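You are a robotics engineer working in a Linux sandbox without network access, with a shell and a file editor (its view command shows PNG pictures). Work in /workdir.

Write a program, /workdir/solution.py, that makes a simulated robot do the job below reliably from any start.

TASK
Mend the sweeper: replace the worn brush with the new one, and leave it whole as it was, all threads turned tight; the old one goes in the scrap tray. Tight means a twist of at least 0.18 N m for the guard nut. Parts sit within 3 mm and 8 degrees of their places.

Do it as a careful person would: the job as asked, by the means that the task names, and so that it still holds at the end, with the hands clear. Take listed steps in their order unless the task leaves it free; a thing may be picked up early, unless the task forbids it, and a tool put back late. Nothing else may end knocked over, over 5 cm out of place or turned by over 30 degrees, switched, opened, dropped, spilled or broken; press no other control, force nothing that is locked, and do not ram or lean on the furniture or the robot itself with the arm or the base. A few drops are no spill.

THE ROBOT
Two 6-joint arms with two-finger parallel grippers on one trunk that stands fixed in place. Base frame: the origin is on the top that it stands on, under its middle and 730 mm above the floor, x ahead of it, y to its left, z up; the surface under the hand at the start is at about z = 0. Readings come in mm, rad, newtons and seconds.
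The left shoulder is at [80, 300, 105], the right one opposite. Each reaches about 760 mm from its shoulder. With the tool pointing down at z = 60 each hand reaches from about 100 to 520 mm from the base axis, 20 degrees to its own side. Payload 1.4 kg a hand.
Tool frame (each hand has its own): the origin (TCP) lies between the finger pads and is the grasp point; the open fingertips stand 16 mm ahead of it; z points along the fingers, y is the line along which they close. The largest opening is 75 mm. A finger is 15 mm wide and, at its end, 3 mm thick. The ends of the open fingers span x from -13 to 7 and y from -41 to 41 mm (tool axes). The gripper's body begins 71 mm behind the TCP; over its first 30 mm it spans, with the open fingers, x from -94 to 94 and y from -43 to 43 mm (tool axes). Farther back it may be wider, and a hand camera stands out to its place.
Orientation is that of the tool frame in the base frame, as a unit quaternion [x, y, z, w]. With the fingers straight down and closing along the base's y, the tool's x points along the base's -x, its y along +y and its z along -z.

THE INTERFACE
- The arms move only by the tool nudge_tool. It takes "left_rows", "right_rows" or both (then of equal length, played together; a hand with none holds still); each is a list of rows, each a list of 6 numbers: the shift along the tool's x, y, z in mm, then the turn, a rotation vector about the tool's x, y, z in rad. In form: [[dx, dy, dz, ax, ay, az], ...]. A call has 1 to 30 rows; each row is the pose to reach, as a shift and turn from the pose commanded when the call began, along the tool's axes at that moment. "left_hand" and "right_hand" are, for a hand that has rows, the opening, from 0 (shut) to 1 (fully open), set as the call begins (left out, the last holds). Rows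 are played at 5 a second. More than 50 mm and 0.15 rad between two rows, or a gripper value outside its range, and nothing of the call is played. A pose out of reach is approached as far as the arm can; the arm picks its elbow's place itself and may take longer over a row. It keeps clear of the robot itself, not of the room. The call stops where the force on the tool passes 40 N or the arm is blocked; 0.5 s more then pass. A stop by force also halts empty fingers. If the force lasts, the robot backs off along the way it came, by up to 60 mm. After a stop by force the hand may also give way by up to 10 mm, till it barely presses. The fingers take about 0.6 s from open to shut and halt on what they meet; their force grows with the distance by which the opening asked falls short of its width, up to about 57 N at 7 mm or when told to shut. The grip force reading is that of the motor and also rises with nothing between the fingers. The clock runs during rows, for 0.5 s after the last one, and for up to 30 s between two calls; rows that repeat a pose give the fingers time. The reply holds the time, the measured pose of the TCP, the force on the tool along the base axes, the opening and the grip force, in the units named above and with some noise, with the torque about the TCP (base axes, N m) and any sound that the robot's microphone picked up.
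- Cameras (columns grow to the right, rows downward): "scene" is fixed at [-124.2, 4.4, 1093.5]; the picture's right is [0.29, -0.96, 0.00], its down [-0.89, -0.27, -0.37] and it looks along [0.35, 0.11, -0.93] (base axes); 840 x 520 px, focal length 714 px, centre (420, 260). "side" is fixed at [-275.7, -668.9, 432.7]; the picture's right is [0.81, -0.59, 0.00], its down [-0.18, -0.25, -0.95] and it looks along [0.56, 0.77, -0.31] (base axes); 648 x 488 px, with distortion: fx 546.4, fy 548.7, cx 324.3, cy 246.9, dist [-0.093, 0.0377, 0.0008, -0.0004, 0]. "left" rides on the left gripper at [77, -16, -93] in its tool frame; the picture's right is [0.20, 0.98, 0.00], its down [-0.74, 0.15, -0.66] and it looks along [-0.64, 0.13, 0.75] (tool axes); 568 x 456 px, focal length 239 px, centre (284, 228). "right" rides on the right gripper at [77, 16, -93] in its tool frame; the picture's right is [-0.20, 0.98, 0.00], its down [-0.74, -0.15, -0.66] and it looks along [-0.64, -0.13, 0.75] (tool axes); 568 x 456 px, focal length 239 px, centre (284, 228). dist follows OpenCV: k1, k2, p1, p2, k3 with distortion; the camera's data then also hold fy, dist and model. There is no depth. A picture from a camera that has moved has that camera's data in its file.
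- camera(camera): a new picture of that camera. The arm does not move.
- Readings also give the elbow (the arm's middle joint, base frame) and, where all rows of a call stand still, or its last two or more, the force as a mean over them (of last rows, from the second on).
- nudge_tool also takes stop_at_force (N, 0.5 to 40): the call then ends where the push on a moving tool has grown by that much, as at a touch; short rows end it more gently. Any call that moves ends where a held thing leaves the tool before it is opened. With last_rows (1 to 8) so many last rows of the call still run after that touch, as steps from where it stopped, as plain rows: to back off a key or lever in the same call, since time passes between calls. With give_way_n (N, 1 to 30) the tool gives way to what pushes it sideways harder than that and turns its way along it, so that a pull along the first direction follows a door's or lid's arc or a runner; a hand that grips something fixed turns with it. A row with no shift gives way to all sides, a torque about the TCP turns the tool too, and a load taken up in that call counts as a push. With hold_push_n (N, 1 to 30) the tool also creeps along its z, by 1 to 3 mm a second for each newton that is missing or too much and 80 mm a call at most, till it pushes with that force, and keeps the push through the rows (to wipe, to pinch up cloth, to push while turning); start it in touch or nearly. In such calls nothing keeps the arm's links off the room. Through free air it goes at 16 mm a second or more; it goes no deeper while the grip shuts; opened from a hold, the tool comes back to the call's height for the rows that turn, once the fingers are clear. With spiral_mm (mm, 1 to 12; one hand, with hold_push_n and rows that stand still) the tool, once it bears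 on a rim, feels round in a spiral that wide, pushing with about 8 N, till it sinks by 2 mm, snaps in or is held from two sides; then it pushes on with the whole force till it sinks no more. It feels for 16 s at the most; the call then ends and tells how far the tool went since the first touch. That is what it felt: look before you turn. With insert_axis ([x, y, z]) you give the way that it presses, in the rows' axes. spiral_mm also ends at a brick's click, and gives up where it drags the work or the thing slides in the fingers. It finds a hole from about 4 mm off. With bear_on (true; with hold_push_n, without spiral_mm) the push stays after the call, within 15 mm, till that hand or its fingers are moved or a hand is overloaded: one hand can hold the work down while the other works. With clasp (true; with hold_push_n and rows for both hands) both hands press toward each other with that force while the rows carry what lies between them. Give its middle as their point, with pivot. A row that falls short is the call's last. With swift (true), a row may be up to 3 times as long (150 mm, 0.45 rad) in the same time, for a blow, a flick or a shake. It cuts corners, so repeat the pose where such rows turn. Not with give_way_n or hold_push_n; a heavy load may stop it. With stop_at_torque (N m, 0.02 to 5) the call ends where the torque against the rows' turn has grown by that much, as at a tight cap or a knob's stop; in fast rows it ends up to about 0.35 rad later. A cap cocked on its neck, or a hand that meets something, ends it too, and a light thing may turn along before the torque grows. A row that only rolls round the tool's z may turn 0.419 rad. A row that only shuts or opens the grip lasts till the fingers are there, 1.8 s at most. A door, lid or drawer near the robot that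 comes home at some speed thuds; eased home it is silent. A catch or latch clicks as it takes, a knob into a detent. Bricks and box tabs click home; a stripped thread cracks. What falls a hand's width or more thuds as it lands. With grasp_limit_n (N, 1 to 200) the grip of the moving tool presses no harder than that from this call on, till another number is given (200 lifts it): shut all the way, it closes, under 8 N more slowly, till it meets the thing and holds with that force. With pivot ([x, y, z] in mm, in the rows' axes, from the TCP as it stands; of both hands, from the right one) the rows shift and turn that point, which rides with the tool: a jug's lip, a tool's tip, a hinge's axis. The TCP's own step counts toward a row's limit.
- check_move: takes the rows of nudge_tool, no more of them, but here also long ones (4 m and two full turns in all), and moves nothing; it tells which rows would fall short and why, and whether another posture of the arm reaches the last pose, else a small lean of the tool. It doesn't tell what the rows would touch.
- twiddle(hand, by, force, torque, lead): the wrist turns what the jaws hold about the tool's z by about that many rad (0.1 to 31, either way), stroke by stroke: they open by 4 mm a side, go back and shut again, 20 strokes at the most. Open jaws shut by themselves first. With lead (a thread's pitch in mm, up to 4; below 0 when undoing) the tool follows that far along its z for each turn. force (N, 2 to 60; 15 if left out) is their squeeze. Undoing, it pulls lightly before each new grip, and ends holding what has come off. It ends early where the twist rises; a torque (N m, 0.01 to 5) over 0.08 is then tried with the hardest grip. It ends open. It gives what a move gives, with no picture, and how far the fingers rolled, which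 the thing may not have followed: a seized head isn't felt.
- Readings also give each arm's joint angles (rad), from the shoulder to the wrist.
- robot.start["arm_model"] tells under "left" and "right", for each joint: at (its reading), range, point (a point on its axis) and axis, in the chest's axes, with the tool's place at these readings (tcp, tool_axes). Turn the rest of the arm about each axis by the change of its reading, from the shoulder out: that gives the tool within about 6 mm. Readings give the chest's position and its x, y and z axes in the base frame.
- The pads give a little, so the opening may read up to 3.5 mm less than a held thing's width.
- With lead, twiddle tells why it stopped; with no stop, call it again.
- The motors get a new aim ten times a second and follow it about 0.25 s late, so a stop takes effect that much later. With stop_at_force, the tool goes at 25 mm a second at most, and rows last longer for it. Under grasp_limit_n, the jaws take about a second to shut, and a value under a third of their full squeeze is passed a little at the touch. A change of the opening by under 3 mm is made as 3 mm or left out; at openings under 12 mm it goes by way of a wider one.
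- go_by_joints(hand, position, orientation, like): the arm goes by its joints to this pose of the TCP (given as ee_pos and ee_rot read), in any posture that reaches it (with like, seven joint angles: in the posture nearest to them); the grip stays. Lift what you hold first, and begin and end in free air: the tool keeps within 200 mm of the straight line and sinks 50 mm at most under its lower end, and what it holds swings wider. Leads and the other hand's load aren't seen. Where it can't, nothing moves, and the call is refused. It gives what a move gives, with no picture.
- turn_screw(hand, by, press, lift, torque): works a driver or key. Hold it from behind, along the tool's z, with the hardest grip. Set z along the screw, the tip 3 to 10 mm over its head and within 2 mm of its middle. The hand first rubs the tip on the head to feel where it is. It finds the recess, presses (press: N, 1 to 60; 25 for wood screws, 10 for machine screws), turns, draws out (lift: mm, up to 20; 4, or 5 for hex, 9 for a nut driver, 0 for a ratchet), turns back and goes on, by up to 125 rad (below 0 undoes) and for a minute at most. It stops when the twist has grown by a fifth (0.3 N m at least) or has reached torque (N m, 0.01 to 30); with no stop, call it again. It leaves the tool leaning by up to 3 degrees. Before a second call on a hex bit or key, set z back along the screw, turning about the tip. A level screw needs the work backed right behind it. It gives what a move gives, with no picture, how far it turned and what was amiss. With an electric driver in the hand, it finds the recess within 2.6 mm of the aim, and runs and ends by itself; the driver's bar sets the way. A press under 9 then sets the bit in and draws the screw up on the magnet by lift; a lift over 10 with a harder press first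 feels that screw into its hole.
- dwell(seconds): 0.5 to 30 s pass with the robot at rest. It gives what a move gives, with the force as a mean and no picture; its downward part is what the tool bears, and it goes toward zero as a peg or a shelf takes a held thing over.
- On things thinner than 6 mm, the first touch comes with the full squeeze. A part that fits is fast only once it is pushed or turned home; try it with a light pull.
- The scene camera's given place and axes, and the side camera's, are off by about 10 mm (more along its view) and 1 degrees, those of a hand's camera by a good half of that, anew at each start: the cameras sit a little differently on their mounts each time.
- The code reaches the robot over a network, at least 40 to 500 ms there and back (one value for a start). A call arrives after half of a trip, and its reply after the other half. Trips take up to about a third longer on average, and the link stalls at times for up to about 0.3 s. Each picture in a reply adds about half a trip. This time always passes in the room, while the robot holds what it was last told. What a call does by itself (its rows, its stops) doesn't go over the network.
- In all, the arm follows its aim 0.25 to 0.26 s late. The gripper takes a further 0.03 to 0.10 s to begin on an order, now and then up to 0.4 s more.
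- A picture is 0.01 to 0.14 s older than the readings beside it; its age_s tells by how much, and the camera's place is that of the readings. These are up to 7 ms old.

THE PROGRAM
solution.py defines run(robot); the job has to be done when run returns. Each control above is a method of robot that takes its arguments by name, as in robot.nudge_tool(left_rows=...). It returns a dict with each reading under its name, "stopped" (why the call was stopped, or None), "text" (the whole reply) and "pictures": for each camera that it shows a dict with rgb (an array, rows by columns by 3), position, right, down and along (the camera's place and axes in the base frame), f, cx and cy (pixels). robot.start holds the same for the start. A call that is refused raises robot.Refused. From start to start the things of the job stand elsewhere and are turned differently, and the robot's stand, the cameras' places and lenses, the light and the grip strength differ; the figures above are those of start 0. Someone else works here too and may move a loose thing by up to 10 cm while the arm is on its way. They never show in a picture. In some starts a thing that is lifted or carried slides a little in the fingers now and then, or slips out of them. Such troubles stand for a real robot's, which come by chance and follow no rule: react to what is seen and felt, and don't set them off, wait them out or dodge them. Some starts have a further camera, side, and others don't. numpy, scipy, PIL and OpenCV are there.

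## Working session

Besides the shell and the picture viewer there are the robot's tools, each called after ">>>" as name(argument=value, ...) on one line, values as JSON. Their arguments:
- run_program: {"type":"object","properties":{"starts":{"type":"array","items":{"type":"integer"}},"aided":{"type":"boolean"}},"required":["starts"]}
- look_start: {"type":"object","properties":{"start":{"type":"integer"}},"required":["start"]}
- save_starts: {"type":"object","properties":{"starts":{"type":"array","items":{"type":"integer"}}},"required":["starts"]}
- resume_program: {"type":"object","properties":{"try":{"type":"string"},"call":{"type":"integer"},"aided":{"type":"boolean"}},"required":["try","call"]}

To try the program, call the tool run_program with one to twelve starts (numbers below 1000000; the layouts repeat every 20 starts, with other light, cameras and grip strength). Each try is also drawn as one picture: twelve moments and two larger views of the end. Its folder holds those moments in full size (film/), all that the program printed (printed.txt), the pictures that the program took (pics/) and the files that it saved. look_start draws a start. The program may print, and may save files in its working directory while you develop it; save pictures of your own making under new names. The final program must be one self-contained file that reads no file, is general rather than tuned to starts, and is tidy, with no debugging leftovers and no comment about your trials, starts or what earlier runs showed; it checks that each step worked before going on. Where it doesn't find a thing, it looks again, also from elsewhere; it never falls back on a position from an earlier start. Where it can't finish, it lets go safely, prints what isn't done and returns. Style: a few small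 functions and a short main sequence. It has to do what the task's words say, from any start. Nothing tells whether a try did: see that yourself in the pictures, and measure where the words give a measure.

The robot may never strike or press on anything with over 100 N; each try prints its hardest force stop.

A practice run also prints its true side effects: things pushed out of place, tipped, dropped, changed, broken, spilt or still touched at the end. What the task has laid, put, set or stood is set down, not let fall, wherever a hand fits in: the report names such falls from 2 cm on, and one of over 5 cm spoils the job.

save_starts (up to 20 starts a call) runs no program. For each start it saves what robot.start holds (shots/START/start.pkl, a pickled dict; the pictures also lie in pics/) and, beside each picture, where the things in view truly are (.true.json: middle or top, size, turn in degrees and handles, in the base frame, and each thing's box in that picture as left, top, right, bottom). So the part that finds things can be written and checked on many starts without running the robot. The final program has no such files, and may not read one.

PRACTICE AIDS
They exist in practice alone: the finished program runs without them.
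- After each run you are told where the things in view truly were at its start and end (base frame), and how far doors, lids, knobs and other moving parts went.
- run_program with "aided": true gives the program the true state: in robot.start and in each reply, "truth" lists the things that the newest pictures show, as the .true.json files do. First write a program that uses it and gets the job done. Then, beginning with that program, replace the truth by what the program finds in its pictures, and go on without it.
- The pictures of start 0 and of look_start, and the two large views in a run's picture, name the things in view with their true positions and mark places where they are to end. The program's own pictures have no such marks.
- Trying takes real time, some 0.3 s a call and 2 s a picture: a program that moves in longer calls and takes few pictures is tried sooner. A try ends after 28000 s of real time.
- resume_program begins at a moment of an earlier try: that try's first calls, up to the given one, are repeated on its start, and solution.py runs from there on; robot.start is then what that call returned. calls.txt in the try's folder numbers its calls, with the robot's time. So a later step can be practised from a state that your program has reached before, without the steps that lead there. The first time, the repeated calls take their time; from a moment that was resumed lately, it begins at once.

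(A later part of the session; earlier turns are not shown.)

>>> run_program(starts=[66,70,60,61,62,63,64,68,69,73,76,78], aided=true)

```text
start 66: the program ran to its end; ended at 1279 s after 579 calls; force stops 0; side effects: none; picture: runs/013_start66/film.png
truly, at the start (base frame, mm): brush middle [358.0, -401.0, 25.0], turned -120.0 degrees; brush guard middle [400.0, -110.0, 77.0], turned -90.0 degrees; guard nut middle [400.0, -13.0, 87.0], turned -90.0 degrees; guard nut middle [400.0, -207.0, 87.0], turned -90.0 degrees; worn brush middle [400.0, -110.0, 67.0], turned -90.0 degrees; scrap tray top [310.0, 210.0, 4.0], turned -90.0 degrees; right drive wheel middle [368.0, -252.0, 67.0], turned to -0.0 degrees (shut 0.0, open 360.0); scrap tray middle [310.0, 210.0, 15.0], turned -90.0 degrees; brush holder middle [358.0, -401.0, 13.0], turned -30.0 degrees; service leaflet middle [592.0, 256.0, 133.0], turned -89.0 degrees; upturned sweeper middle [400.0, -110.0, 49.0], turned -90.0 degrees; left drive wheel middle [368.0, 32.0, 67.0], turned to -0.0 degrees (shut 0.0, open 360.0)
truly, at the end (base frame, mm): brush middle [400.0, -110.0, 66.0], turned -89.0 degrees; brush guard middle [399.0, -111.0, 77.0], turned -90.0 degrees; guard nut middle [400.0, -14.0, 87.0], turned -96.0 degrees; guard nut middle [401.0, -208.0, 87.0], turned -133.0 degrees; worn brush middle [307.0, 211.0, 21.0], turned -90.0 degrees; scrap tray top [310.0, 210.0, 4.0], turned -90.0 degrees; scrap tray middle [310.0, 210.0, 15.0], turned -90.0 degrees; right drive wheel middle [369.0, -253.0, 67.0], turned to -0.0 degrees (shut 0.0, open 360.0); brush holder middle [360.0, -402.0, 13.0], turned -29.0 degrees; upturned sweeper middle [400.0, -111.0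, 49.0], turned -90.0 degrees; left drive wheel middle [367.0, 31.0, 67.0], turned to -0.0 degrees (shut 0.0, open 360.0); service leaflet middle [592.0, 256.0, 133.0], turned -89.0 degrees
truly, parts that move: right drive wheel turns from 0 (shut) to 360 (open) degrees: -0 at the start, -0 to -0 on the way, -0 at the end; left drive wheel turns from 0 (shut) to 360 (open) degrees: -0 at the start, -0 to -0 on the way, -0 at the end
Trouble: the worn brush slipped out (forced at [ 411. -103.   98.])
Trouble: the right arm came to the end of its reach
Trouble: the worn brush slipped out
Trouble: the new brush slipped out (forced at [ 385. -393.  106.])
Trouble: the guard slipped out (forced at [ 348. -101.  112.])
Trouble: the right nut slipped out (forced at [ 408. -191.  123.])
The sweeper is mended.

start 70: the program ran to its end; ended at 1399 s after 546 calls; force stops 0; side effects: none; picture: runs/013_start70/film.png
truly, at the start (base frame, mm): brush middle [402.0, -371.0, 25.0], turned -72.0 degrees; brush guard middle [400.0, -60.0, 77.0], turned -90.0 degrees; guard nut middle [400.0, 37.0, 87.0], turned -90.0 degrees; guard nut middle [400.0, -157.0, 87.0], turned -90.0 degrees; worn brush middle [400.0, -60.0, 67.0], turned -90.0 degrees; scrap tray top [310.0, 260.0, 4.0], turned -90.0 degrees; right drive wheel middle [368.0, -202.0, 67.0], turned to -0.0 degrees (shut 0.0, open 360.0); brush holder middle [402.0, -371.0, 13.0], turned 18.0 degrees; scrap tray middle [310.0, 260.0, 15.0], turned -90.0 degrees; service leaflet middle [612.0, 305.0, 133.0], turned -90.0 degrees; left drive wheel middle [368.0, 82.0, 67.0], turned to -0.0 degrees (shut 0.0, open 360.0); upturned sweeper middle [400.0, -60.0, 49.0], turned -90.0 degrees
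truly, at the end (base frame, mm): brush middle [401.0, -61.0, 66.0], turned -90.0 degrees; brush guard middle [400.0, -61.0, 77.0], turned -90.0 degrees; guard nut middle [401.0, 36.0, 87.0], turned -133.0 degrees; guard nut middle [402.0, -158.0, 87.0], turned -33.0 degrees; worn brush middle [308.0, 258.0, 21.0], turned -90.0 degrees; scrap tray top [310.0, 260.0, 4.0], turned -90.0 degrees; right drive wheel middle [370.0, -203.0, 67.0], turned to -0.0 degrees (shut 0.0, open 360.0); scrap tray middle [310.0, 260.0, 15.0], turned -90.0 degrees; brush holder middle [400.0, -371.0, 13.0], turned 18.0 degrees; left drive wheel middle [368.0, 81.0, 67.0], turned to 0.4 degrees (shut 0.0, open 360.0); upturned sweeper middle [401.0, -61.0, 49.0], turned -90.0 degrees; service leaflet middle [612.0, 305.0, 133.0], turned -90.0 degrees
truly, parts that move: right drive wheel turns from 0 (shut) to 360 (open) degrees: -0 at the start, -0 to -0 on the way, -0 at the end; left drive wheel turns from 0 (shut) to 360 (open) degrees: -0 at the start, -0 to 0.4 on the way, 0.4 at the end
Trouble: the right nut slipped out (forced at [ 373. -172.  118.])
Trouble: the right nut slipped out (forced at [ 384. -175.  121.])
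Trouble: the worn brush slipped out (forced at [399. -71. 136.])
Trouble: the new brush needs another grip
Trouble: the new brush slipped out (forced at [ 373. -384.   52.])
The sweeper is mended.

start 60: the program ran to its end; ended at 1205 s after 525 calls; force stops 0; side effects: none; picture: runs/013_start60/film.png
truly, at the start (base frame, mm): brush middle [294.0, -236.0, 25.0], turned -102.0 degrees; brush guard middle [300.0, 90.0, 77.0], turned -90.0 degrees; guard nut middle [300.0, 187.0, 87.0], turned -90.0 degrees; guard nut middle [300.0, -7.0, 87.0], turned -90.0 degrees; worn brush middle [300.0, 90.0, 67.0], turned -90.0 degrees; scrap tray top [210.0, 410.0, 4.0], turned -90.0 degrees; left drive wheel middle [268.0, 232.0, 67.0], turned to -0.0 degrees (shut 0.0, open 360.0); brush holder middle [293.0, -236.0, 13.0], turned -12.0 degrees; service leaflet middle [502.0, 459.0, 133.0], turned -86.0 degrees; upturned sweeper middle [300.0, 90.0, 49.0], turned -90.0 degrees; scrap tray middle [210.0, 410.0, 15.0], turned -90.0 degrees; right drive wheel middle [268.0, -52.0, 67.0], turned to -0.0 degrees (shut 0.0, open 360.0); desk lamp middle [520.0, -699.0, 258.0], turned -30.0 degrees
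truly, at the end (base frame, mm): brush middle [300.0, 89.0, 66.0], turned -90.0 degrees; brush guard middle [300.0, 88.0, 76.0], turned -90.0 degrees; guard nut middle [300.0, 186.0, 87.0], turned -113.0 degrees; guard nut middle [300.0, -8.0, 87.0], turned -116.0 degrees; worn brush middle [209.0, 409.0, 21.0], turned 90.0 degrees; scrap tray top [210.0, 410.0, 4.0], turned -90.0 degrees; left drive wheel middle [268.0, 231.0, 67.0], turned to -0.0 degrees (shut 0.0, open 360.0); scrap tray middle [210.0, 410.0, 15.0], turned -90.0 degrees; brush holder middle [290.0, -235.0, 13.0], turned -12.0 degrees; upturned sweeper middle [300.0, 89.0, 49.0], turned -90.0 degrees; right drive wheel middle [267.0, -53.0, 67.0], turned to -0.0 degrees (shut 0.0, open 360.0); service leaflet middle [502.0, 459.0, 133.0], turned -86.0 degrees; cube bin middle [210.0, -720.0, 93.0], turned -90.0 degrees
truly, parts that move: left drive wheel turns from 0 (shut) to 360 (open) degrees: -0 at the start, -0 to -0 on the way, -0 at the end; right drive wheel turns from 0 (shut) to 360 (open) degrees: -0 at the start, -0 to -0 on the way, -0 at the end
Trouble: the worn brush slipped out (forced at [308. 137. 144.])
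Trouble: the new brush slipped out (forced at [ 298. -247.   71.])
Trouble: the guard slipped out (forced at [301.  -0. 119.])
The sweeper is mended.

start 61: the program ran to its end; ended at 1176 s after 508 calls; force stops 0; side effects: none; picture: runs/013_start61/film.png
truly, at the start (base frame, mm): brush middle [382.0, -344.0, 25.0], turned -96.0 degrees; brush guard middle [400.0, -60.0, 77.0], turned -90.0 degrees; guard nut middle [400.0, 37.0, 87.0], turned -90.0 degrees; guard nut middle [400.0, -157.0, 87.0], turned -90.0 degrees; worn brush middle [400.0, -60.0, 67.0], turned -90.0 degrees; scrap tray top [310.0, 260.0, 4.0], turned -90.0 degrees; right drive wheel middle [368.0, -202.0, 67.0], turned to -0.0 degrees (shut 0.0, open 360.0); brush holder middle [382.0, -344.0, 13.0], turned -6.0 degrees; scrap tray middle [310.0, 260.0, 15.0], turned -90.0 degrees; service leaflet middle [590.0, 309.0, 133.0], turned -91.0 degrees; left drive wheel middle [368.0, 82.0, 67.0], turned to -0.0 degrees (shut 0.0, open 360.0); upturned sweeper middle [400.0, -60.0, 49.0], turned -90.0 degrees
truly, at the end (base frame, mm): brush middle [402.0, -60.0, 66.0], turned -89.0 degrees; brush guard middle [401.0, -60.0, 76.0], turned -90.0 degrees; guard nut middle [401.0, 37.0, 87.0], turned -72.0 degrees; guard nut middle [402.0, -157.0, 87.0], turned -115.0 degrees; worn brush middle [316.0, 259.0, 21.0], turned -90.0 degrees; scrap tray top [310.0, 260.0, 4.0], turned -90.0 degrees; scrap tray middle [310.0, 260.0, 15.0], turned -90.0 degrees; right drive wheel middle [371.0, -203.0, 67.0], turned to -0.0 degrees (shut 0.0, open 360.0); brush holder middle [383.0, -344.0, 13.0], turned -6.0 degrees; left drive wheel middle [368.0, 81.0, 67.0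], turned to -0.0 degrees (shut 0.0, open 360.0); upturned sweeper middle [402.0, -60.0, 49.0], turned -89.0 degrees; service leaflet middle [590.0, 309.0, 133.0], turned -91.0 degrees
truly, parts that move: right drive wheel turns from 0 (shut) to 360 (open) degrees: -0 at the start, -0 to -0 on the way, -0 at the end; left drive wheel turns from 0 (shut) to 360 (open) degrees: -0 at the start, -0 to -0 on the way, -0 at the end
Trouble: the guard slipped out (forced at [377. -54. 119.])
Trouble: the left nut slipped out (forced at [276.  19. 111.])
Trouble: the left nut slipped out (forced at [275.  19. 120.])
The sweeper is mended.

start 62: the program ran to its end; ended at 1163 s after 501 calls; force stops 0; side effects: none; picture: runs/013_start62/film.png
truly, at the start (base frame, mm): brush middle [276.0, -305.0, 25.0], turned -109.0 degrees; brush guard middle [300.0, 40.0, 77.0], turned -90.0 degrees; guard nut middle [300.0, 137.0, 87.0], turned -90.0 degrees; guard nut middle [300.0, -57.0, 87.0], turned -90.0 degrees; worn brush middle [300.0, 40.0, 67.0], turned -90.0 degrees; brush holder middle [275.0, -305.0, 13.0], turned -19.0 degrees; service leaflet middle [527.0, 414.0, 133.0], turned -88.0 degrees; left drive wheel middle [268.0, 182.0, 67.0], turned to -0.0 degrees (shut 0.0, open 360.0); scrap tray middle [210.0, 360.0, 15.0], turned -90.0 degrees; right drive wheel middle [268.0, -102.0, 67.0], turned to -0.0 degrees (shut 0.0, open 360.0); upturned sweeper middle [300.0, 40.0, 49.0], turned -90.0 degrees; desk lamp middle [520.0, -749.0, 258.0], turned -30.0 degrees
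truly, at the end (base frame, mm): brush middle [302.0, 39.0, 66.0], turned -90.0 degrees; brush guard middle [301.0, 40.0, 77.0], turned -90.0 degrees; guard nut middle [301.0, 136.0, 87.0], turned -115.0 degrees; guard nut middle [302.0, -58.0, 87.0], turned -95.0 degrees; worn brush middle [208.0, 356.0, 21.0], turned 90.0 degrees; scrap tray top [210.0, 360.0, 4.0], turned -90.0 degrees; scrap tray middle [210.0, 360.0, 15.0], turned -90.0 degrees; brush holder middle [278.0, -306.0, 13.0], turned -19.0 degrees; left drive wheel middle [269.0, 181.0, 67.0], turned to 0.0 degrees (shut 0.0, open 360.0); right drive wheel middle [270.0, -103.0, 67.0], turned to 0.0 degrees (shut 0.0, open 360.0); service leaflet middle [527.0, 414.0, 133.0], turned -88.0 degrees; upturned sweeper middle [301.0, 39.0, 49.0], turned -90.0 degrees
truly, parts that move: left drive wheel turns from 0 (shut) to 360 (open) degrees: -0 at the start, -0 to -0 on the way, 0 at the end; right drive wheel turns from 0 (shut) to 360 (open) degrees: -0 at the start, -0 to -0 on the way, 0 at the end
Trouble: the worn brush slipped out (forced at [307.  42. 141.])
Trouble: the new brush slipped out (forced at [ 303. -319.  103.])
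The sweeper is mended.

start 63: the program ran to its end; ended at 1253 s after 511 calls; force stops 0; side effects: none; picture: runs/013_start63/film.png
truly, at the start (base frame, mm): brush middle [309.0, -282.0, 25.0], turned -72.0 degrees; brush guard middle [400.0, 40.0, 77.0], turned -90.0 degrees; guard nut middle [400.0, 137.0, 87.0], turned -90.0 degrees; guard nut middle [400.0, -57.0, 87.0], turned -90.0 degrees; worn brush middle [400.0, 40.0, 67.0], turned -90.0 degrees; scrap tray top [310.0, 360.0, 4.0], turned -90.0 degrees; left drive wheel middle [368.0, 182.0, 67.0], turned to -0.0 degrees (shut 0.0, open 360.0); brush holder middle [308.0, -282.0, 13.0], turned 18.0 degrees; scrap tray middle [310.0, 360.0, 15.0], turned -90.0 degrees; right drive wheel middle [368.0, -102.0, 67.0], turned to -0.0 degrees (shut 0.0, open 360.0); service leaflet middle [616.0, 410.0, 133.0], turned -89.0 degrees; upturned sweeper middle [400.0, 40.0, 49.0], turned -90.0 degrees
truly, at the end (base frame, mm): brush middle [400.0, 41.0, 66.0], turned -89.0 degrees; brush guard middle [399.0, 40.0, 77.0], turned -89.0 degrees; guard nut middle [404.0, 131.0, 93.0], turned -99.0 degrees; guard nut middle [401.0, -57.0, 87.0], turned -68.0 degrees; worn brush middle [308.0, 361.0, 21.0], turned 90.0 degrees; scrap tray top [310.0, 360.0, 4.0], turned -90.0 degrees; scrap tray middle [310.0, 360.0, 15.0], turned -90.0 degrees; brush holder middle [305.0, -283.0, 13.0], turned 17.0 degrees; left drive wheel middle [367.0, 182.0, 67.0], turned to -0.0 degrees (shut 0.0, open 360.0); right drive wheel middle [370.0, -102.0, 67.0], turned to -0.0 degrees (shut 0.0, open 360.0); upturned sweeper middle [400.0, 40.0, 49.0], turned -89.0 degrees; service leaflet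 middle [616.0, 410.0, 133.0], turned -89.0 degrees; cube bin middle [310.0, -770.0, 93.0], turned -90.0 degrees
truly, parts that move: left drive wheel turns from 0 (shut) to 360 (open) degrees: -0 at the start, -0 to -0 on the way, -0 at the end; right drive wheel turns from 0 (shut) to 360 (open) degrees: -0 at the start, -0 to -0 on the way, -0 at the end
Trouble: the worn brush slipped out (forced at [406. 160. 150.])
Trouble: the new brush slipped out (forced at [ 318. -279.  103.])
Trouble: the right nut slipped out (forced at [341. -29. 120.])
Trouble: the left nut slipped out (forced at [264. 114. 119.])
Trouble: the left nut didn't go into its place
Trouble: the left nut is out of reach
Trouble: the left nut is out of reach
Trouble: the left nut needs another grip
Trouble: the left nut is out of reach
Trouble: the left nut is out of reach
Trouble: the left nut is out of reach
Trouble: the left nut wasn't where it had been
Trouble: the left nut is out of reach
Trouble: the left arm can't reach [400. 143. 155.]
Trouble: the left nut is out of reach
Not done: screw the left nut tight

start 64: the program ran to its end; ended at 1243 s after 507 calls; force stops 0; side effects: none; picture: runs/013_start64/film.png
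truly, at the start (base frame, mm): brush middle [257.0, -288.0, 25.0], turned -80.0 degrees; brush guard middle [400.0, -10.0, 77.0], turned -90.0 degrees; guard nut middle [400.0, 87.0, 87.0], turned -90.0 degrees; guard nut middle [400.0, -107.0, 87.0], turned -90.0 degrees; worn brush middle [400.0, -10.0, 67.0], turned -90.0 degrees; scrap tray top [310.0, 310.0, 4.0], turned -90.0 degrees; scrap tray middle [310.0, 310.0, 15.0], turned -90.0 degrees; right drive wheel middle [368.0, -152.0, 67.0], turned to -0.0 degrees (shut 0.0, open 360.0); left drive wheel middle [368.0, 132.0, 67.0], turned to -0.0 degrees (shut 0.0, open 360.0); brush holder middle [256.0, -288.0, 13.0], turned 10.0 degrees; service leaflet middle [624.0, 357.0, 133.0], turned -91.0 degrees; upturned sweeper middle [400.0, -10.0, 49.0], turned -90.0 degrees
truly, at the end (base frame, mm): brush middle [399.0, -9.0, 66.0], turned -90.0 degrees; brush guard middle [398.0, -10.0, 77.0], turned -90.0 degrees; guard nut middle [399.0, 87.0, 87.0], turned -22.0 degrees; guard nut middle [399.0, -107.0, 87.0], turned -97.0 degrees; worn brush middle [313.0, 309.0, 21.0], turned -90.0 degrees; brush holder middle [257.0, -288.0, 13.0], turned 10.0 degrees; scrap tray middle [310.0, 310.0, 15.0], turned -90.0 degrees; right drive wheel middle [368.0, -152.0, 67.0], turned to 0.0 degrees (shut 0.0, open 360.0); left drive wheel middle [366.0, 132.0, 67.0], turned to 0.0 degrees (shut 0.0, open 360.0); upturned sweeper middle [399.0, -10.0, 49.0], turned -90.0 degrees; service leaflet middle [624.0, 357.0, 133.0], turned -91.0 degrees
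truly, parts that move: right drive wheel turns from 0 (shut) to 360 (open) degrees: -0 at the start, -0 to -0 on the way, 0 at the end; left drive wheel turns from 0 (shut) to 360 (open) degrees: -0 at the start, -0 to -0 on the way, 0 at the end
Trouble: the left nut slipped out (forced at [372.  69. 116.])
Trouble: the guard slipped out (forced at [403. -20. 124.])
Trouble: the left nut slipped out (forced at [376.  77. 122.])
The sweeper is mended.

start 68: the program ran to its end; ended at 1179 s after 506 calls; force stops 0; side effects: none; picture: runs/013_start68/film.png
truly, at the start (base frame, mm): brush middle [231.0, -351.0, 25.0], turned -89.0 degrees; brush guard middle [350.0, -10.0, 77.0], turned -90.0 degrees; guard nut middle [350.0, 87.0, 87.0], turned -90.0 degrees; guard nut middle [350.0, -107.0, 87.0], turned -90.0 degrees; worn brush middle [350.0, -10.0, 67.0], turned -90.0 degrees; scrap tray top [260.0, 310.0, 4.0], turned -90.0 degrees; service leaflet middle [521.0, 356.0, 133.0], turned -87.0 degrees; right drive wheel middle [318.0, -152.0, 67.0], turned to -0.0 degrees (shut 0.0, open 360.0); scrap tray middle [260.0, 310.0, 15.0], turned -90.0 degrees; left drive wheel middle [318.0, 132.0, 67.0], turned to -0.0 degrees (shut 0.0, open 360.0); brush holder middle [230.0, -351.0, 13.0], turned 1.0 degrees; upturned sweeper middle [350.0, -10.0, 49.0], turned -90.0 degrees
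truly, at the end (base frame, mm): brush middle [351.0, -9.0, 66.0], turned -90.0 degrees; brush guard middle [351.0, -10.0, 76.0], turned -90.0 degrees; guard nut middle [350.0, 87.0, 87.0], turned -106.0 degrees; guard nut middle [350.0, -107.0, 87.0], turned -106.0 degrees; worn brush middle [261.0, 308.0, 21.0], turned -90.0 degrees; scrap tray top [260.0, 310.0, 4.0], turned -90.0 degrees; scrap tray middle [260.0, 310.0, 15.0], turned -90.0 degrees; brush holder middle [231.0, -351.0, 13.0], turned 1.0 degrees; right drive wheel middle [318.0, -152.0, 67.0], turned to -0.0 degrees (shut 0.0, open 360.0); left drive wheel middle [318.0, 132.0, 67.0], turned to -0.0 degrees (shut 0.0, open 360.0); service leaflet middle [521.0, 356.0, 133.0], turned -87.0 degrees; upturned sweeper middle [350.0, -10.0, 49.0], turned -90.0 degrees
truly, parts that move: right drive wheel turns from 0 (shut) to 360 (open) degrees: -0 at the start, -0 to -0 on the way, -0 at the end; left drive wheel turns from 0 (shut) to 360 (open) degrees: -0 at the start, -0 to -0 on the way, -0 at the end
Trouble: the worn brush slipped out (forced at [353.  -6. 109.])
Trouble: the guard slipped out (forced at [319. -16. 123.])
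Trouble: the left nut slipped out (forced at [221.  54. 121.])
The sweeper is mended.

start 69: the program ran to its end; ended at 1300 s after 568 calls; force stops 0; side effects: none; picture: runs/013_start69/film.png
truly, at the start (base frame, mm): brush middle [401.0, -297.0, 25.0], turned -57.0 degrees; brush guard middle [400.0, 40.0, 77.0], turned -90.0 degrees; guard nut middle [400.0, 137.0, 87.0], turned -90.0 degrees; guard nut middle [400.0, -57.0, 87.0], turned -90.0 degrees; worn brush middle [400.0, 40.0, 67.0], turned -90.0 degrees; scrap tray top [310.0, 360.0, 4.0], turned -90.0 degrees; brush holder middle [401.0, -298.0, 13.0], turned 33.0 degrees; left drive wheel middle [368.0, 182.0, 67.0], turned to -0.0 degrees (shut 0.0, open 360.0); scrap tray middle [310.0, 360.0, 15.0], turned -90.0 degrees; right drive wheel middle [368.0, -102.0, 67.0], turned to -0.0 degrees (shut 0.0, open 360.0); service leaflet middle [603.0, 405.0, 133.0], turned -88.0 degrees; upturned sweeper middle [400.0, 40.0, 49.0], turned -90.0 degrees
truly, at the end (base frame, mm): brush middle [399.0, 41.0, 66.0], turned -90.0 degrees; brush guard middle [398.0, 40.0, 76.0], turned -90.0 degrees; guard nut middle [398.0, 137.0, 87.0], turned -108.0 degrees; guard nut middle [400.0, -57.0, 87.0], turned -107.0 degrees; worn brush middle [315.0, 362.0, 21.0], turned -90.0 degrees; scrap tray top [310.0, 360.0, 4.0], turned -90.0 degrees; scrap tray middle [310.0, 360.0, 15.0], turned -90.0 degrees; left drive wheel middle [366.0, 182.0, 67.0], turned to -0.0 degrees (shut 0.0, open 360.0); brush holder middle [401.0, -297.0, 13.0], turned 32.0 degrees; right drive wheel middle [368.0, -102.0, 67.0], turned to -0.0 degrees (shut 0.0, open 360.0); upturned sweeper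 middle [399.0, 40.0, 49.0], turned -90.0 degrees; service leaflet middle [603.0, 405.0, 133.0], turned -88.0 degrees
truly, parts that move: left drive wheel turns from 0 (shut) to 360 (open) degrees: -0 at the start, -0 to -0 on the way, -0 at the end; right drive wheel turns from 0 (shut) to 360 (open) degrees: -0 at the start, -0 to -0 on the way, -0 at the end
Trouble: the worn brush slipped out (forced at [401.  44. 146.])
Trouble: the new brush slipped out
Trouble: the guard slipped out (forced at [371.  39. 122.])
Trouble: the right nut slipped out (forced at [311. -38. 124.])
Trouble: the left nut slipped out (forced at [344. 107. 126.])
The sweeper is mended.

start 73: the program ran to its end; ended at 787 s after 348 calls; force stops 0; side effects: none; picture: runs/013_start73/film.png
truly, at the start (base frame, mm): brush middle [309.0, -250.0, 25.0], turned -89.0 degrees; brush guard middle [300.0, 90.0, 77.0], turned -90.0 degrees; guard nut middle [300.0, 187.0, 87.0], turned -90.0 degrees; guard nut middle [300.0, -7.0, 87.0], turned -90.0 degrees; worn brush middle [300.0, 90.0, 67.0], turned -90.0 degrees; scrap tray top [210.0, 410.0, 4.0], turned -90.0 degrees; left drive wheel middle [268.0, 232.0, 67.0], turned to -0.0 degrees (shut 0.0, open 360.0); brush holder middle [308.0, -250.0, 13.0], turned 1.0 degrees; service leaflet middle [529.0, 465.0, 133.0], turned -91.0 degrees; upturned sweeper middle [300.0, 90.0, 49.0], turned -90.0 degrees; scrap tray middle [210.0, 410.0, 15.0], turned -90.0 degrees; right drive wheel middle [268.0, -52.0, 67.0], turned to -0.0 degrees (shut 0.0, open 360.0); desk lamp middle [520.0, -699.0, 258.0], turned -30.0 degrees
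truly, at the end (base frame, mm): brush middle [309.0, -250.0, 25.0], turned -89.0 degrees; brush guard middle [235.0, 92.0, 77.0], turned -89.0 degrees; guard nut middle [173.0, 148.0, 78.0], turned -118.0 degrees; guard nut middle [173.0, 25.0, 78.0], turned -60.0 degrees; worn brush middle [220.0, 418.0, 21.0], turned 90.0 degrees; scrap tray top [210.0, 410.0, 4.0], turned -90.0 degrees; left drive wheel middle [267.0, 232.0, 67.0], turned to 0.0 degrees (shut 0.0, open 360.0); scrap tray middle [210.0, 410.0, 15.0], turned -90.0 degrees; brush holder middle [308.0, -250.0, 13.0], turned 1.0 degrees; upturned sweeper middle [299.0, 90.0, 49.0], turned -90.0 degrees; right drive wheel middle [268.0, -52.0, 67.0], turned to 0.0 degrees (shut 0.0, open 360.0); service leaflet middle [529.0, 465.0, 133.0], turned -91.0 degrees; cube bin middle [210.0, -720.0, 93.0], turned -90.0 degrees
truly, parts that move: left drive wheel turns from 0 (shut) to 360 (open) degrees: -0 at the start, -0 to -0 on the way, 0 at the end; right drive wheel turns from 0 (shut) to 360 (open) degrees: -0 at the start, -0 to -0 on the way, 0 at the end
Trouble: the worn brush slipped out (forced at [302.  99. 142.])
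Trouble: something was in the way of the worn brush
Trouble: something was in the way of the worn brush
Trouble: something was in the way of the worn brush
Trouble: the left arm can't reach [219. 410. 140.]
Trouble: something was in the way of the worn brush
Trouble: something was in the way of the worn brush
Trouble: something was in the way of the worn brush
Trouble: something was in the way of the worn brush
Trouble: something was in the way of the worn brush
Trouble: something was in the way of the worn brush
Trouble: something was in the way of the worn brush
Not done: put the worn brush in the scrap tray; put in the new brush; put the guard back; screw the right nut tight; screw the left nut tight

start 76: the program ran to its end; ended at 1382 s after 635 calls; force stops 0; side effects: none; picture: runs/013_start76/film.png
truly, at the start (base frame, mm): brush middle [310.0, -287.0, 25.0], turned -89.0 degrees; brush guard middle [300.0, 40.0, 77.0], turned -90.0 degrees; guard nut middle [300.0, 137.0, 87.0], turned -90.0 degrees; guard nut middle [300.0, -57.0, 87.0], turned -90.0 degrees; worn brush middle [300.0, 40.0, 67.0], turned -90.0 degrees; scrap tray top [210.0, 360.0, 4.0], turned -90.0 degrees; left drive wheel middle [268.0, 182.0, 67.0], turned to -0.0 degrees (shut 0.0, open 360.0); brush holder middle [309.0, -287.0, 13.0], turned 1.0 degrees; scrap tray middle [210.0, 360.0, 15.0], turned -90.0 degrees; service leaflet middle [438.0, 421.0, 133.0], turned -88.0 degrees; right drive wheel middle [268.0, -102.0, 67.0], turned to -0.0 degrees (shut 0.0, open 360.0); upturned sweeper middle [300.0, 40.0, 49.0], turned -90.0 degrees; desk lamp middle [520.0, -749.0, 258.0], turned -30.0 degrees
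truly, at the end (base frame, mm): brush middle [299.0, 40.0, 66.0], turned -90.0 degrees; brush guard middle [299.0, 39.0, 76.0], turned -90.0 degrees; guard nut middle [299.0, 136.0, 87.0], turned -78.0 degrees; guard nut middle [299.0, -58.0, 87.0], turned -104.0 degrees; worn brush middle [206.0, 360.0, 21.0], turned 91.0 degrees; scrap tray top [210.0, 360.0, 4.0], turned -90.0 degrees; scrap tray middle [210.0, 360.0, 15.0], turned -90.0 degrees; left drive wheel middle [267.0, 182.0, 67.0], turned to -0.0 degrees (shut 0.0, open 360.0); brush holder middle [309.0, -287.0, 13.0], turned 1.0 degrees; service leaflet middle [438.0, 421.0, 133.0], turned -88.0 degrees; right drive wheel middle [266.0, -102.0, 67.0], turned to -0.0 degrees (shut 0.0, open 360.0); upturned sweeper middle [299.0, 39.0, 49.0], turned -90.0 degrees
truly, parts that move: left drive wheel turns from 0 (shut) to 360 (open) degrees: -0 at the start, -0 to -0 on the way, -0 at the end; right drive wheel turns from 0 (shut) to 360 (open) degrees: -0 at the start, -0 to -0 on the way, -0 at the end
Trouble: the left nut slipped out (forced at [294. 128. 118.])
Trouble: the guard slipped out (forced at [302.  26. 113.])
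Trouble: the guard slipped out (forced at [270.  27. 119.])
Trouble: the worn brush slipped out (forced at [308. 102. 146.])
Trouble: the worn brush wasn't free for the fingers
Trouble: the worn brush wasn't free for the fingers
Trouble: the worn brush wasn't free for the fingers
Trouble: the worn brush needs another grip
Trouble: the right nut slipped out (forced at [171. -37. 125.])
Trouble: the right nut slipped out (forced at [265. -55. 123.])
The sweeper is mended.

start 78: the program ran to its end; ended at 1280 s after 541 calls; force stops 0; side effects: none; picture: runs/013_start78/film.png
truly, at the start (base frame, mm): brush middle [337.0, -315.0, 25.0], turned -123.0 degrees; brush guard middle [350.0, 40.0, 77.0], turned -90.0 degrees; guard nut middle [350.0, 137.0, 87.0], turned -90.0 degrees; guard nut middle [350.0, -57.0, 87.0], turned -90.0 degrees; worn brush middle [350.0, 40.0, 67.0], turned -90.0 degrees; scrap tray top [260.0, 360.0, 4.0], turned -90.0 degrees; brush holder middle [336.0, -315.0, 13.0], turned -33.0 degrees; left drive wheel middle [318.0, 182.0, 67.0], turned to -0.0 degrees (shut 0.0, open 360.0); scrap tray middle [260.0, 360.0, 15.0], turned -90.0 degrees; service leaflet middle [571.0, 407.0, 133.0], turned -93.0 degrees; right drive wheel middle [318.0, -102.0, 67.0], turned to -0.0 degrees (shut 0.0, open 360.0); upturned sweeper middle [350.0, 40.0, 49.0], turned -90.0 degrees
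truly, at the end (base frame, mm): brush middle [348.0, 41.0, 66.0], turned -90.0 degrees; brush guard middle [349.0, 40.0, 76.0], turned -90.0 degrees; guard nut middle [349.0, 137.0, 87.0], turned -84.0 degrees; guard nut middle [349.0, -57.0, 87.0], turned -81.0 degrees; worn brush middle [260.0, 361.0, 21.0], turned -90.0 degrees; scrap tray top [260.0, 360.0, 4.0], turned -90.0 degrees; scrap tray middle [260.0, 360.0, 15.0], turned -90.0 degrees; left drive wheel middle [317.0, 182.0, 67.0], turned to -0.0 degrees (shut 0.0, open 360.0); brush holder middle [334.0, -314.0, 13.0], turned -33.0 degrees; right drive wheel middle [317.0, -102.0, 67.0], turned to -0.0 degrees (shut 0.0, open 360.0); service leaflet middle [571.0, 407.0, 133.0], turned -93.0 degrees; upturned sweeper middle [349.0, 40.0, 49.0], turned -90.0 degrees
truly, parts that move: left drive wheel turns from 0 (shut) to 360 (open) degrees: -0 at the start, -0 to -0 on the way, -0 at the end; right drive wheel turns from 0 (shut) to 360 (open) degrees: -0 at the start, -0 to -0 on the way, -0 at the end
Trouble: the left nut slipped out (forced at [250. 100. 124.])
Trouble: the worn brush slipped out (forced at [354.  42.  94.])
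Trouble: the new brush slipped out (forced at [ 362. -324.   97.])
Trouble: the left nut slipped out (forced at [324. 124. 122.])
The sweeper is mended.
```

```bash
cd /workdir; F(){ grep -v '^  \[' | cut -c1-210 | grep -v -E 'settle'; }; awk '/STATE take off the guard/{f=1} f' runs/013_start73/dbg.txt | F | grep -v 'refit.*False' | head -75
```

```text
STATE take off the guard 144
look 22 l 177 0.9 surprise [ 2.1 -0.4  1.3] [-0.8 -0.6  0.1] at [-105.6  212.3  170.5]
  refit scrap tray True 219 0.98 [ -4.4 -10.3  -1.9] [ 0.5  1.3 -1. ] at [-86.  321.3  13.1] [ 0.4  1.3 -0.1]
  locate scrap tray [-86.  321.3  13.1] [ 0.4  1.3 -0.1]
grip worn brush [(np.float64(0.95), 'l', '[ 0.   5.5 10.4] [119.3 119.3 -15.7]')]
look 23 l 297 0.93 surprise [ 0.8  1.8 -2.4] [ 0.7  0.2 -0.2] at [  0.3  11.1 125.8]
  refit worn brush True 139 0.85 [-0.7  0.9  0. ] [0.1 0.  0. ] at [-0.7  0.9 66.7] [0.1 0.  0. ]
  locate worn brush [-0.7  0.9 66.7] [0.1 0.  0. ]
look 24 l 268 0.93 surprise [ 0.6  0.6 -0.3] [ 0.2 -0.1  0.2] at [  0.7   7.5 106.2]
  refit worn brush True 128 0.78 [0.  0.1 0.1] [ 0.1 -0.  -0.1] at [-0.6  1.  66.8] [ 0.2  0.  -0. ]
  locate worn brush [-0.6  1.  66.8] [ 0.2  0.  -0. ]
pick worn brush 32.4 54.2 [ 1.   0.4 -0.5] [ 0.   0.2 -0.2]
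look 25 l 210 0.92 surprise [ 0.8  0.6 -0.1] [-0.1  0.   0.1] at [-0.3  7.5 77.5]
held 73 0.63 [-0.1 -1.3 -0.1] [-0.2 -0.1 -0.2]
  TRUE [('worn brush', [298.0, 91.0, 97.0], -90.0, 10)]
  TRUE [('worn brush', [299.0, 90.0, 66.0], -90.0, 11)]
TROUBLE 161 the worn brush slipped out (forced at [302.  99. 142.])
look 26 l 290 0.9 surprise [-2.3 -1.1  0.7] [-0.3  0.1 -0.2] at [-75.1  68.5 171. ]
  refit worn brush True 113 0.74 [-12.6   8.4  11.4] [ 4.6 -0.   4.2] at [-12.6   8.4  78.1] [ 4.6 -0.   4.2]
  refit worn brush True 110 0.72 [ 0.8  1.3 -6.3] [-0.5 -0.  -0.7] at [-16.3   5.9  82.7] [-0.5 -0.   0.2]
  refit worn brush True 83 0.67 [  0.1 -10.3  -5. ] [ 2.3 -0.   1.7] at [-18.   64.7  84. ] [2.3 0.  2.6]
  locate worn brush [-12.6   8.4  78.1] [ 4.6 -0.   4.2]
grip worn brush [(np.float64(0.83), 'l', '[ 0.   5.5 10.4] [119.3 119.3 -15.7]')]
look 27 l 305 0.96 surprise [ 1.1  1.3 -1.9] [0.3 0.1 0.3] at [-14.9  15.  139.7]
  refit worn brush True 117 0.8 [11.2 -7.3 -8.7] [-3.1  0.  -3.4] at [-1.   2.6 68.9] [1.4 0.1 0.8]
  locate worn brush [-1.   2.6 68.9] [1.4 0.1 0.8]
look 28 l 302 0.92 surprise [-0.  -0.7  1.2] [ 0.1 -0.4 -0.1] at [ -1.    9.4 129.7]
  refit worn brush True 128 0.78 [ 0.6  0.1 -0. ] [ 0.  -0.  -0.4] at [-0.4  2.6 68.9] [1.5 0.1 0.4]
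  locate worn brush [-0.4  2.6 68.9] [1.5 0.1 0.4]
look 29 l 272 0.93 surprise [ 0.1 -0.1 -0. ] [-0.1  0.  -0.1] at [  1.8   9.3 108.7]
  refit worn brush True 119 0.73 [ 0.   0.3 -0.1] [-0.1  0.  -0.1] at [-0.4  2.9 68.7] [1.4 0.1 0.3]
  locate worn brush [-0.4  2.9 68.7] [1.4 0.1 0.3]
pick worn brush 32.4 54.1 [ 1.4 -0.3 -0.3] [ 0.   0.5 -0.2]
look 30 l 218 0.93 surprise [ 0.6  0.3 -0.1] [-0.1 -0.   0. ] at [-0.7  9.6 79.2]
held 73 0.63 [-0.2 -1.3  0.1] [-0.7 -0.  -0.2]
  TRUE [('worn brush', [297.0, 92.0, 97.0], -90.0, 10)]
  TRUE [('worn brush', [295.0, 93.0, 129.0], -90.0, 10)]
  TRUE [('worn brush', [272.0, 345.0, 139.0], 38.0, 13)]
  TRUE [('worn brush', [219.0, 411.0, 132.0], 89.0, 11)]
  TRUE [('worn brush', [218.0, 409.0, 103.0], 90.0, 12)]
look 31 l 0 0.0 surprise [0. 0. 0.] [ 0. -0. -0.] at [-86.2 314.  114.9]
  load worn brush 67 0.58 [ 0.1  0.  -0.1] | 93 [ 0.5 -2.2 -2. ] [-0.8  0.   0.3] at [-86.3 320.6 104.5] [  0.    0.  179.6]
  SLID
  refit scrap tray True 65 0.77 [ -6.4   1.6 -16.7] [ 7.5 -6.5  1. ] at [-92.8 323.1  -3.4] [ 7.9 -5.2  0.7]
  locate scrap tray [-92.8 323.1  -3.4] [ 7.9 -5.2  0.7]
  TRUE [('worn brush', [212.0, 410.0, 112.0], 91.0, 14)]
  TRUE [('worn brush', [212.0, 409.0, 32.0], 91.0, 14)]
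look 32 l 0 0.0 surprise [0. 0. 0.] [ 0. -0. -0.] at [-91.7 312.6  42.5]
  load worn brush 90 0.76 [-0.  -0.1 -0. ] | 90 [-0.  -0.2 -0.2] [-0.2 -0.  -0.1] at [-92.7 322.9  31.3] [  -0.    -0.  -178.9]
  TRUE [('worn brush', [211.0, 409.0, 29.0], 91.0, 15)]
  lower True [0.2 1.3 0.1]
set worn brush [ 3.2 -2.  25.9] [ 0.3 -0.4 -0.2]
TROUBLE 186 something was in the way of the worn brush
  lower True [ 0.4 -0.2  0.2]
  TRUE [('worn brush', [210.0, 405.0, 21.0], 90.0, 12)]
look 33 l 1 0.2 surprise [-1.  -3.7  1.2] [ 0.3 -0.1 -0. ] at [-135.5  292.1  167. ]
  refit worn brush True 148 0.9 [-0.4  2.  -7.6] [-1.  -0.  -0.8] at [-94.7 319.6  20.9] [  -0.     1.6 -179.9]
  refit worn brush True 50 0.45 [-1.6 -2.2  5.4] [14.9 -0.3  2.4] at [-171.2  301.5   22.4] [14.9 -0.2  3.3]
  refit worn brush True 147 0.89 [-4.6  0.3  3.2] [ 1.6  0.  -0.6] at [-94.4 319.7  20.2] [1.6 0.  0.3]
  locate worn brush [-94.7 319.6  20.9] [  -0.     1.6 -179.9]
grip worn brush [(np.float64(0.89), 'l', '[-0.  -5.5 10.4] [-119.3  119.3   15.7]')]
look 34 l 0 0.0 surprise [0. 0. 0.] [ 0.  0. -0.] at [-94.3 314.5  83.8]
  refit worn brush True 146 0.9 [0.5 0.3 0.3] [0.7 0.  0.2] at [-95.3 319.4  21.1] [  -0.     0.5 -179.7]
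  locate worn brush [-95.3 319.4  21.1] [  -0.     0.5 -179.7]
look 35 l 0 0.0 surprise [0. 0. 0.] [0. 0. 0.] at [-95.8 313.1  59.8]
  refit worn brush True 142 0.87 [-0.5  0.2 -0.2] [-0.1  0.  -0. ] at [-94.7 319.2  21. ] [  -0.     0.6 -179.7]
  locate worn brush [-94.7 319.2  21. ] [  -0.     0.6 -179.7]
pick worn brush 32.4 54.4 [-0.9 -1.  -1.3] [ 0.3  0.1 -0. ]
look 36 l 0 0.0 surprise [0. 0. 0.] [ 0. -0. -0.] at [-93.7 314.2  32.9]
held 94 0.78 [ 0.  -0.6 -2. ] [0.3 0.3 0.2]
  TRUE [('worn brush', [209.0, 404.0, 55.0], 91.0, 13)]
  TRUE [('worn brush', [208.0, 404.0, 100.0], 91.0, 13)]
  TRUE [('worn brush', [210.0, 410.0, 113.0], 91.0, 24)]
look 37 l 0 0.0 surprise [0. 0. 0.] [-0. -0. -0.] at [-91.  316.1 124.7]
  load worn brush 87 0.72 [-0.1 -0.  -0.2] | 87 [-0.1  0.3 -0.8] [ 0.  -0.   0.1] at [-93.4 322.4 113.2] [0.  0.  0.9]
```

```bash
cd /workdir; F(){ grep -v '^  \[' | cut -c1-210 | grep -v -E 'settle'; }; awk '/STATE screw the right/{f=1} f' runs/013_start63/dbg.txt | F | grep -v 'refit.*False' | grep -v '^look' | head -95
```

```text
STATE screw the right nut tight 406
grip left nut [(np.float64(1.0), 'l', '[-0.  -5.5 12.9] [-119.3  119.3   15.7]')]
  refit left nut True 63 0.9 [-0.1  0.7 -0.1] [-0. -0.  0.] at [-126.5   59.    77.9] [  -0.     0.  -135.1]
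  locate left nut [-126.5   59.    77.9] [  -0.     0.  -135.1]
  refit left nut True 64 0.91 [ 0.1 -0.2 -0. ] [-0.  0.  0.] at [-126.8   59.    77.9] [  -0.     0.  -135.1]
  locate left nut [-126.8   59.    77.9] [  -0.     0.  -135.1]
pick left nut 24.7 54.4 [-0.5 -0.2 -0.1] [ 0.2  0.1 -0.1]
held 45 0.96 [-0.  -0.4 -0.3] [ 0.1  0.1 -0. ]
  TRUE [('guard nut', [273.0, 98.0, 98.0], -109.0, 1)]
  TRUE [('guard nut', [272.0, 99.0, 78.0], -109.0, 0)]
TROUBLE 420 the left nut slipped out (forced at [264. 114. 119.])
  refit left nut True 29 0.97 [  3.6 -13.5 -14.9] [-2.9 -1.6  0. ] at [-139.3   68.4   91.2] [  -3.3    2.6 -134.9]
  refit left nut True 43 0.61 [-10.    4.5  -3.7] [ 8.8 20.5  0.5] at [-29.2 224.1   2.3] [ 9.2 20.3 -1.4]
  refit left nut True 45 0.64 [4.6 4.  1.8] [ 9.6 22.5  0.6] at [-35.1 223.7   7.8] [ 9.9 22.3 -1.3]
  refit left nut True 33 0.97 [-3.1 -8.3  2. ] [ 1.1  0.4 -0. ] at [-129.3   61.2   80. ] [ 1.1  0.4 -2. ]
  locate left nut [-129.3   61.2   80. ] [ 1.1  0.4 -2. ]
grip left nut [(np.float64(1.05), 'l', '[-0.  -5.5 12.9] [-119.3  119.3   15.7]')]
  refit left nut True 60 0.86 [ 0.9 -0.2 -0.3] [0. 0. 0.] at [-128.4   60.9   79.7] [ 1.1  0.4 -2. ]
  locate left nut [-128.4   60.9   79.7] [ 1.1  0.4 -2. ]
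  refit left nut True 65 0.93 [-0.  -0.1 -0.4] [0. 0. 0.] at [-128.4   60.8   79.3] [ 1.1  0.4 -2. ]
  locate left nut [-128.4   60.8   79.3] [ 1.1  0.4 -2. ]
pick left nut 24.7 54.5 [-0.1 -0.1  0.4] [ 0.1  0.3 -0.1]
held 44 0.98 [0.1 0.6 0.6] [ 0.4  0.2 -0. ]
  TRUE [('guard nut', [271.0, 99.0, 98.0], -109.0, 1)]
  TRUE [('guard nut', [270.0, 101.0, 104.0], -109.0, 1)]
  TRUE [('guard nut', [398.0, 135.0, 108.0], -92.0, 1)]
  load left nut 44 1.0 [-0.   0.1  0. ] | 45 [-0.2  1.4 -1. ] [0.9 0.  0. ] at [ -2.7  96.7 110.2] [  -0.    -0.  -119.8]
  TRUE [('guard nut', [400.0, 136.0, 96.0], -93.0, 1)]
  load left nut 43 0.98 [ 0.   0.1 -0. ] | 44 [-0.1  1.4 -1. ] [ 0.8 -0.  -0. ] at [-0.1 97.5 98.2] [  -0.    -0.  -120.3]
hover left nut [-0.4 -0.4  5.2] [-0.3 -0.5 -0.3]
  TRUE [('guard nut', [400.0, 135.0, 99.0], -92.0, 1)]
  load left nut 43 0.98 [ 0.   0.1 -0. ] | 45 [-0.2  1.3 -1. ] [ 0.7 -0.  -0. ] at [ -0.2  97.2 100.4] [  -0.    -0.  -120.1]
hover left nut [-0.1 -0.3  7.4] [-0.5 -0.  -0.1]
  TRUE [('guard nut', [402.0, 134.0, 96.0], -92.0, 2)]
  load left nut 43 0.98 [-0.   0.1 -0. ] | 44 [-0.2  1.4 -1.1] [ 0.7 -0.  -0. ] at [ 2.4 96.  97.8] [  -0.    -0.  -120.1]
seat down 0 left nut [-0.3  2.5  4.8] [ 0.7 -0.1 -0.1] [-0.7  0.3  1.2]
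  TRUE [('guard nut', [400.0, 137.0, 100.0], -92.0, 1)]
  load left nut 44 1.0 [ 0.   0.1 -0. ] | 45 [-0.1  1.3 -1. ] [ 0.9 -0.  -0. ] at [  0.4  98.6 101.7] [  -0.    -0.  -119.8]
hover left nut [-1.6 -0.5  8.7] [-0.5 -0.1  0.2]
  load left nut 44 1.0 [ 0.   0.1 -0. ] | 45 [-0.1  1.3 -1. ] [ 0.7 -0.  -0. ] at [ -0.3  96.6 100.7] [  -0.    -0.  -119.9]
hover left nut [ 0.5 -0.   7.7] [-0.5 -0.1  0.1]
  TRUE [('guard nut', [402.0, 134.0, 96.0], -92.0, 2)]
  load left nut 43 0.98 [-0.   0.1 -0. ] | 44 [-0.2  1.3 -1. ] [ 0.8 -0.  -0. ] at [ 2.6 95.8 98. ] [  -0.    -0.  -119.9]
seat down 1 left nut [-0.2  2.9  5. ] [0.9 0.1 0.1] [-0.1 -0.3  1.5]
  TRUE [('guard nut', [399.0, 136.0, 99.0], -92.0, 1)]
  load left nut 44 1.0 [ 0.   0.1 -0. ] | 45 [-0.2  1.4 -1.1] [ 0.8 -0.  -0. ] at [ -1.   98.1 100.8] [  -0.    -0.  -119.9]
hover left nut [-0.5 -1.4  7.8] [-0.7 -0.   0.1]
  load left nut 43 0.98 [ 0.   0.1 -0. ] | 43 [-0.1  1.4 -1. ] [0.8 0.  0. ] at [ -0.2  97.  100.7] [  -0.    -0.  -119.7]
hover left nut [ 0.1 -0.1  7.7] [-0.5 -0.   0.3]
  TRUE [('guard nut', [402.0, 133.0, 96.0], -92.0, 2)]
  load left nut 44 1.0 [-0.   0.1 -0. ] | 45 [-0.2  1.2 -0.9] [ 0.8 -0.  -0. ] at [ 2.7 94.7 98. ] [  -0.    -0.  -120.2]
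seat down 2 left nut [0.7 3.5 5. ] [ 1.2 -0.1 -0.2] [0.1 0.  4.2]
  TRUE [('guard nut', [399.0, 135.0, 100.0], -92.0, 1)]
  load left nut 44 1.0 [-0.   0.1 -0. ] | 45 [-0.2  1.3 -1. ] [ 0.6 -0.  -0. ] at [ -0.3  96.9 101.8] [  -0.    -0.  -119.9]
hover left nut [ 0.2 -0.2  8.8] [-0.5  0.1  0.1]
  TRUE [('guard nut', [401.0, 135.0, 96.0], -92.0, 1)]
  load left nut 43 0.98 [-0.   0.1 -0. ] | 44 [-0.1  1.2 -0.9] [ 0.4 -0.  -0. ] at [ 0.8 96.7 97.8] [  -0.    -0.  -119.8]
seat down 3 left nut [-0.2  0.9  4.8] [ 0.6 -0.1  0.2] [-0.3  0.   4.5]
  TRUE [('guard nut', [399.0, 135.0, 98.0], -92.0, 1)]
  load left nut 44 1.0 [ 0.   0.1 -0. ] | 45 [-0.2  1.3 -1. ] [ 0.7 -0.  -0. ] at [-1.1 96.4 99.6] [  -0.    -0.  -119.9]
hover left nut [ 1.  -0.7  6.6] [-0.4 -0.1  0.1]
  TRUE [('guard nut', [400.0, 134.0, 101.0], -92.0, 1)]
  load left nut 44 1.0 [ 0.   0.1 -0. ] | 45 [-0.1  1.3 -1. ] [ 0.7 -0.  -0. ] at [  0.6  96.3 102.7] [  -0.    -0.  -119.9]
hover left nut [0.3 0.8 9.7] [-0.3 -0.1  0.1]
  TRUE [('guard nut', [403.0, 133.0, 96.0], -92.0, 2)]
  load left nut 44 1.0 [-0.   0.1 -0. ] | 45 [-0.1  1.2 -0.9] [ 0.5 -0.  -0. ] at [ 3.3 95.  97.9] [  -0.    -0.  -119.8]
seat down 4 left nut [0.1 3.9 4.9] [ 1.3 -0.   0.2] [0.1 0.4 4.7]
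TROUBLE 475 the left nut didn't go into its place
  lower True [ 1.3 -0.1 -0.4]
  TRUE [('guard nut', [404.0, 131.0, 93.0], -99.0, 33)]
  refit left nut True 53 0.76 [ 1.4  3.9 -6.7] [-35.7   6.7  -1.4] at [ 4.8 92.1 91.7] [ -14.7   41.3 -116.4]
  locate left nut [ 4.8 92.1 91.7] [ -14.7   41.3 -116.4]
grip left nut [(np.float64(-0.41), 'l', '[-0.  -6.9 12.5] [-113.4  113.4   25.1]')]
TROUBLE 480 the left nut is out of reach
  refit left nut True 51 0.73 [-0.   2.7 -0.1] [-0.  0. -0.] at [ 6.7 91.1 90.1] [ -14.7   41.4 -116.4]
  locate left nut [ 6.7 91.1 90.1] [ -14.7   41.4 -116.4]
grip left nut [(np.float64(-0.44), 'l', '[-0.  -6.9 12.5] [-113.4  113.4   25.1]')]
TROUBLE 482 the left nut is out of reach
  locate left nut False
  refit left nut True 56 0.8 [0.2 4.4 2.6] [18.5  7.2  7.2] at [10.9 88.1 89.6] [   5.8   26.5 -115.7]
  refit left nut True 58 0.83 [ 7.3 -7.   4.5] [22.   7.2  1.5] at [ 7.3 90.  91.5] [22.   7.2  1.5]
  refit left nut True 49 0.7 [-8.8 -4.  -0.6] [19.3  4.7  1. ] at [32.9 76.7 77.4] [19.4  4.4 -1. ]
  locate left nut [ 7.3 90.  91.5] [22.   7.2  1.5]
grip left nut [(np.float64(0.03), 'r', '[-0.  -6.9 12.5] [-113.4  113.4   25.1]')]
  refit left nut True 65 0.93 [-1.   1.5  0.9] [ 1.6 13.3 -5.8] at [ 6.4 90.9 93.1] [23.  21.5 -1.8]
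  locate left nut [ 6.4 90.9 93.1] [23.  21.5 -1.8]
TROUBLE 489 the left nut needs another grip
grip left nut [(np.float64(-0.18), 'l', '[-0.  -6.9 12.5] [-113.4  113.4   25.1]')]
TROUBLE 489 the left nut is out of reach
  refit left nut True 53 0.76 [ -7.8 -14.5   1.1] [18.3 15.  -1.7] at [ 23.9 112.9  79.1] [18.6 14.7 -3.6]
  locate left nut [ 23.9 112.9  79.1] [18.6 14.7 -3.6]
grip left nut [(np.float64(-0.03), 'l', '[-0.  -6.9 12.5] [-113.4  113.4   25.1]')]
TROUBLE 491 the left nut is out of reach
  locate left nut False
  locate left nut False
```

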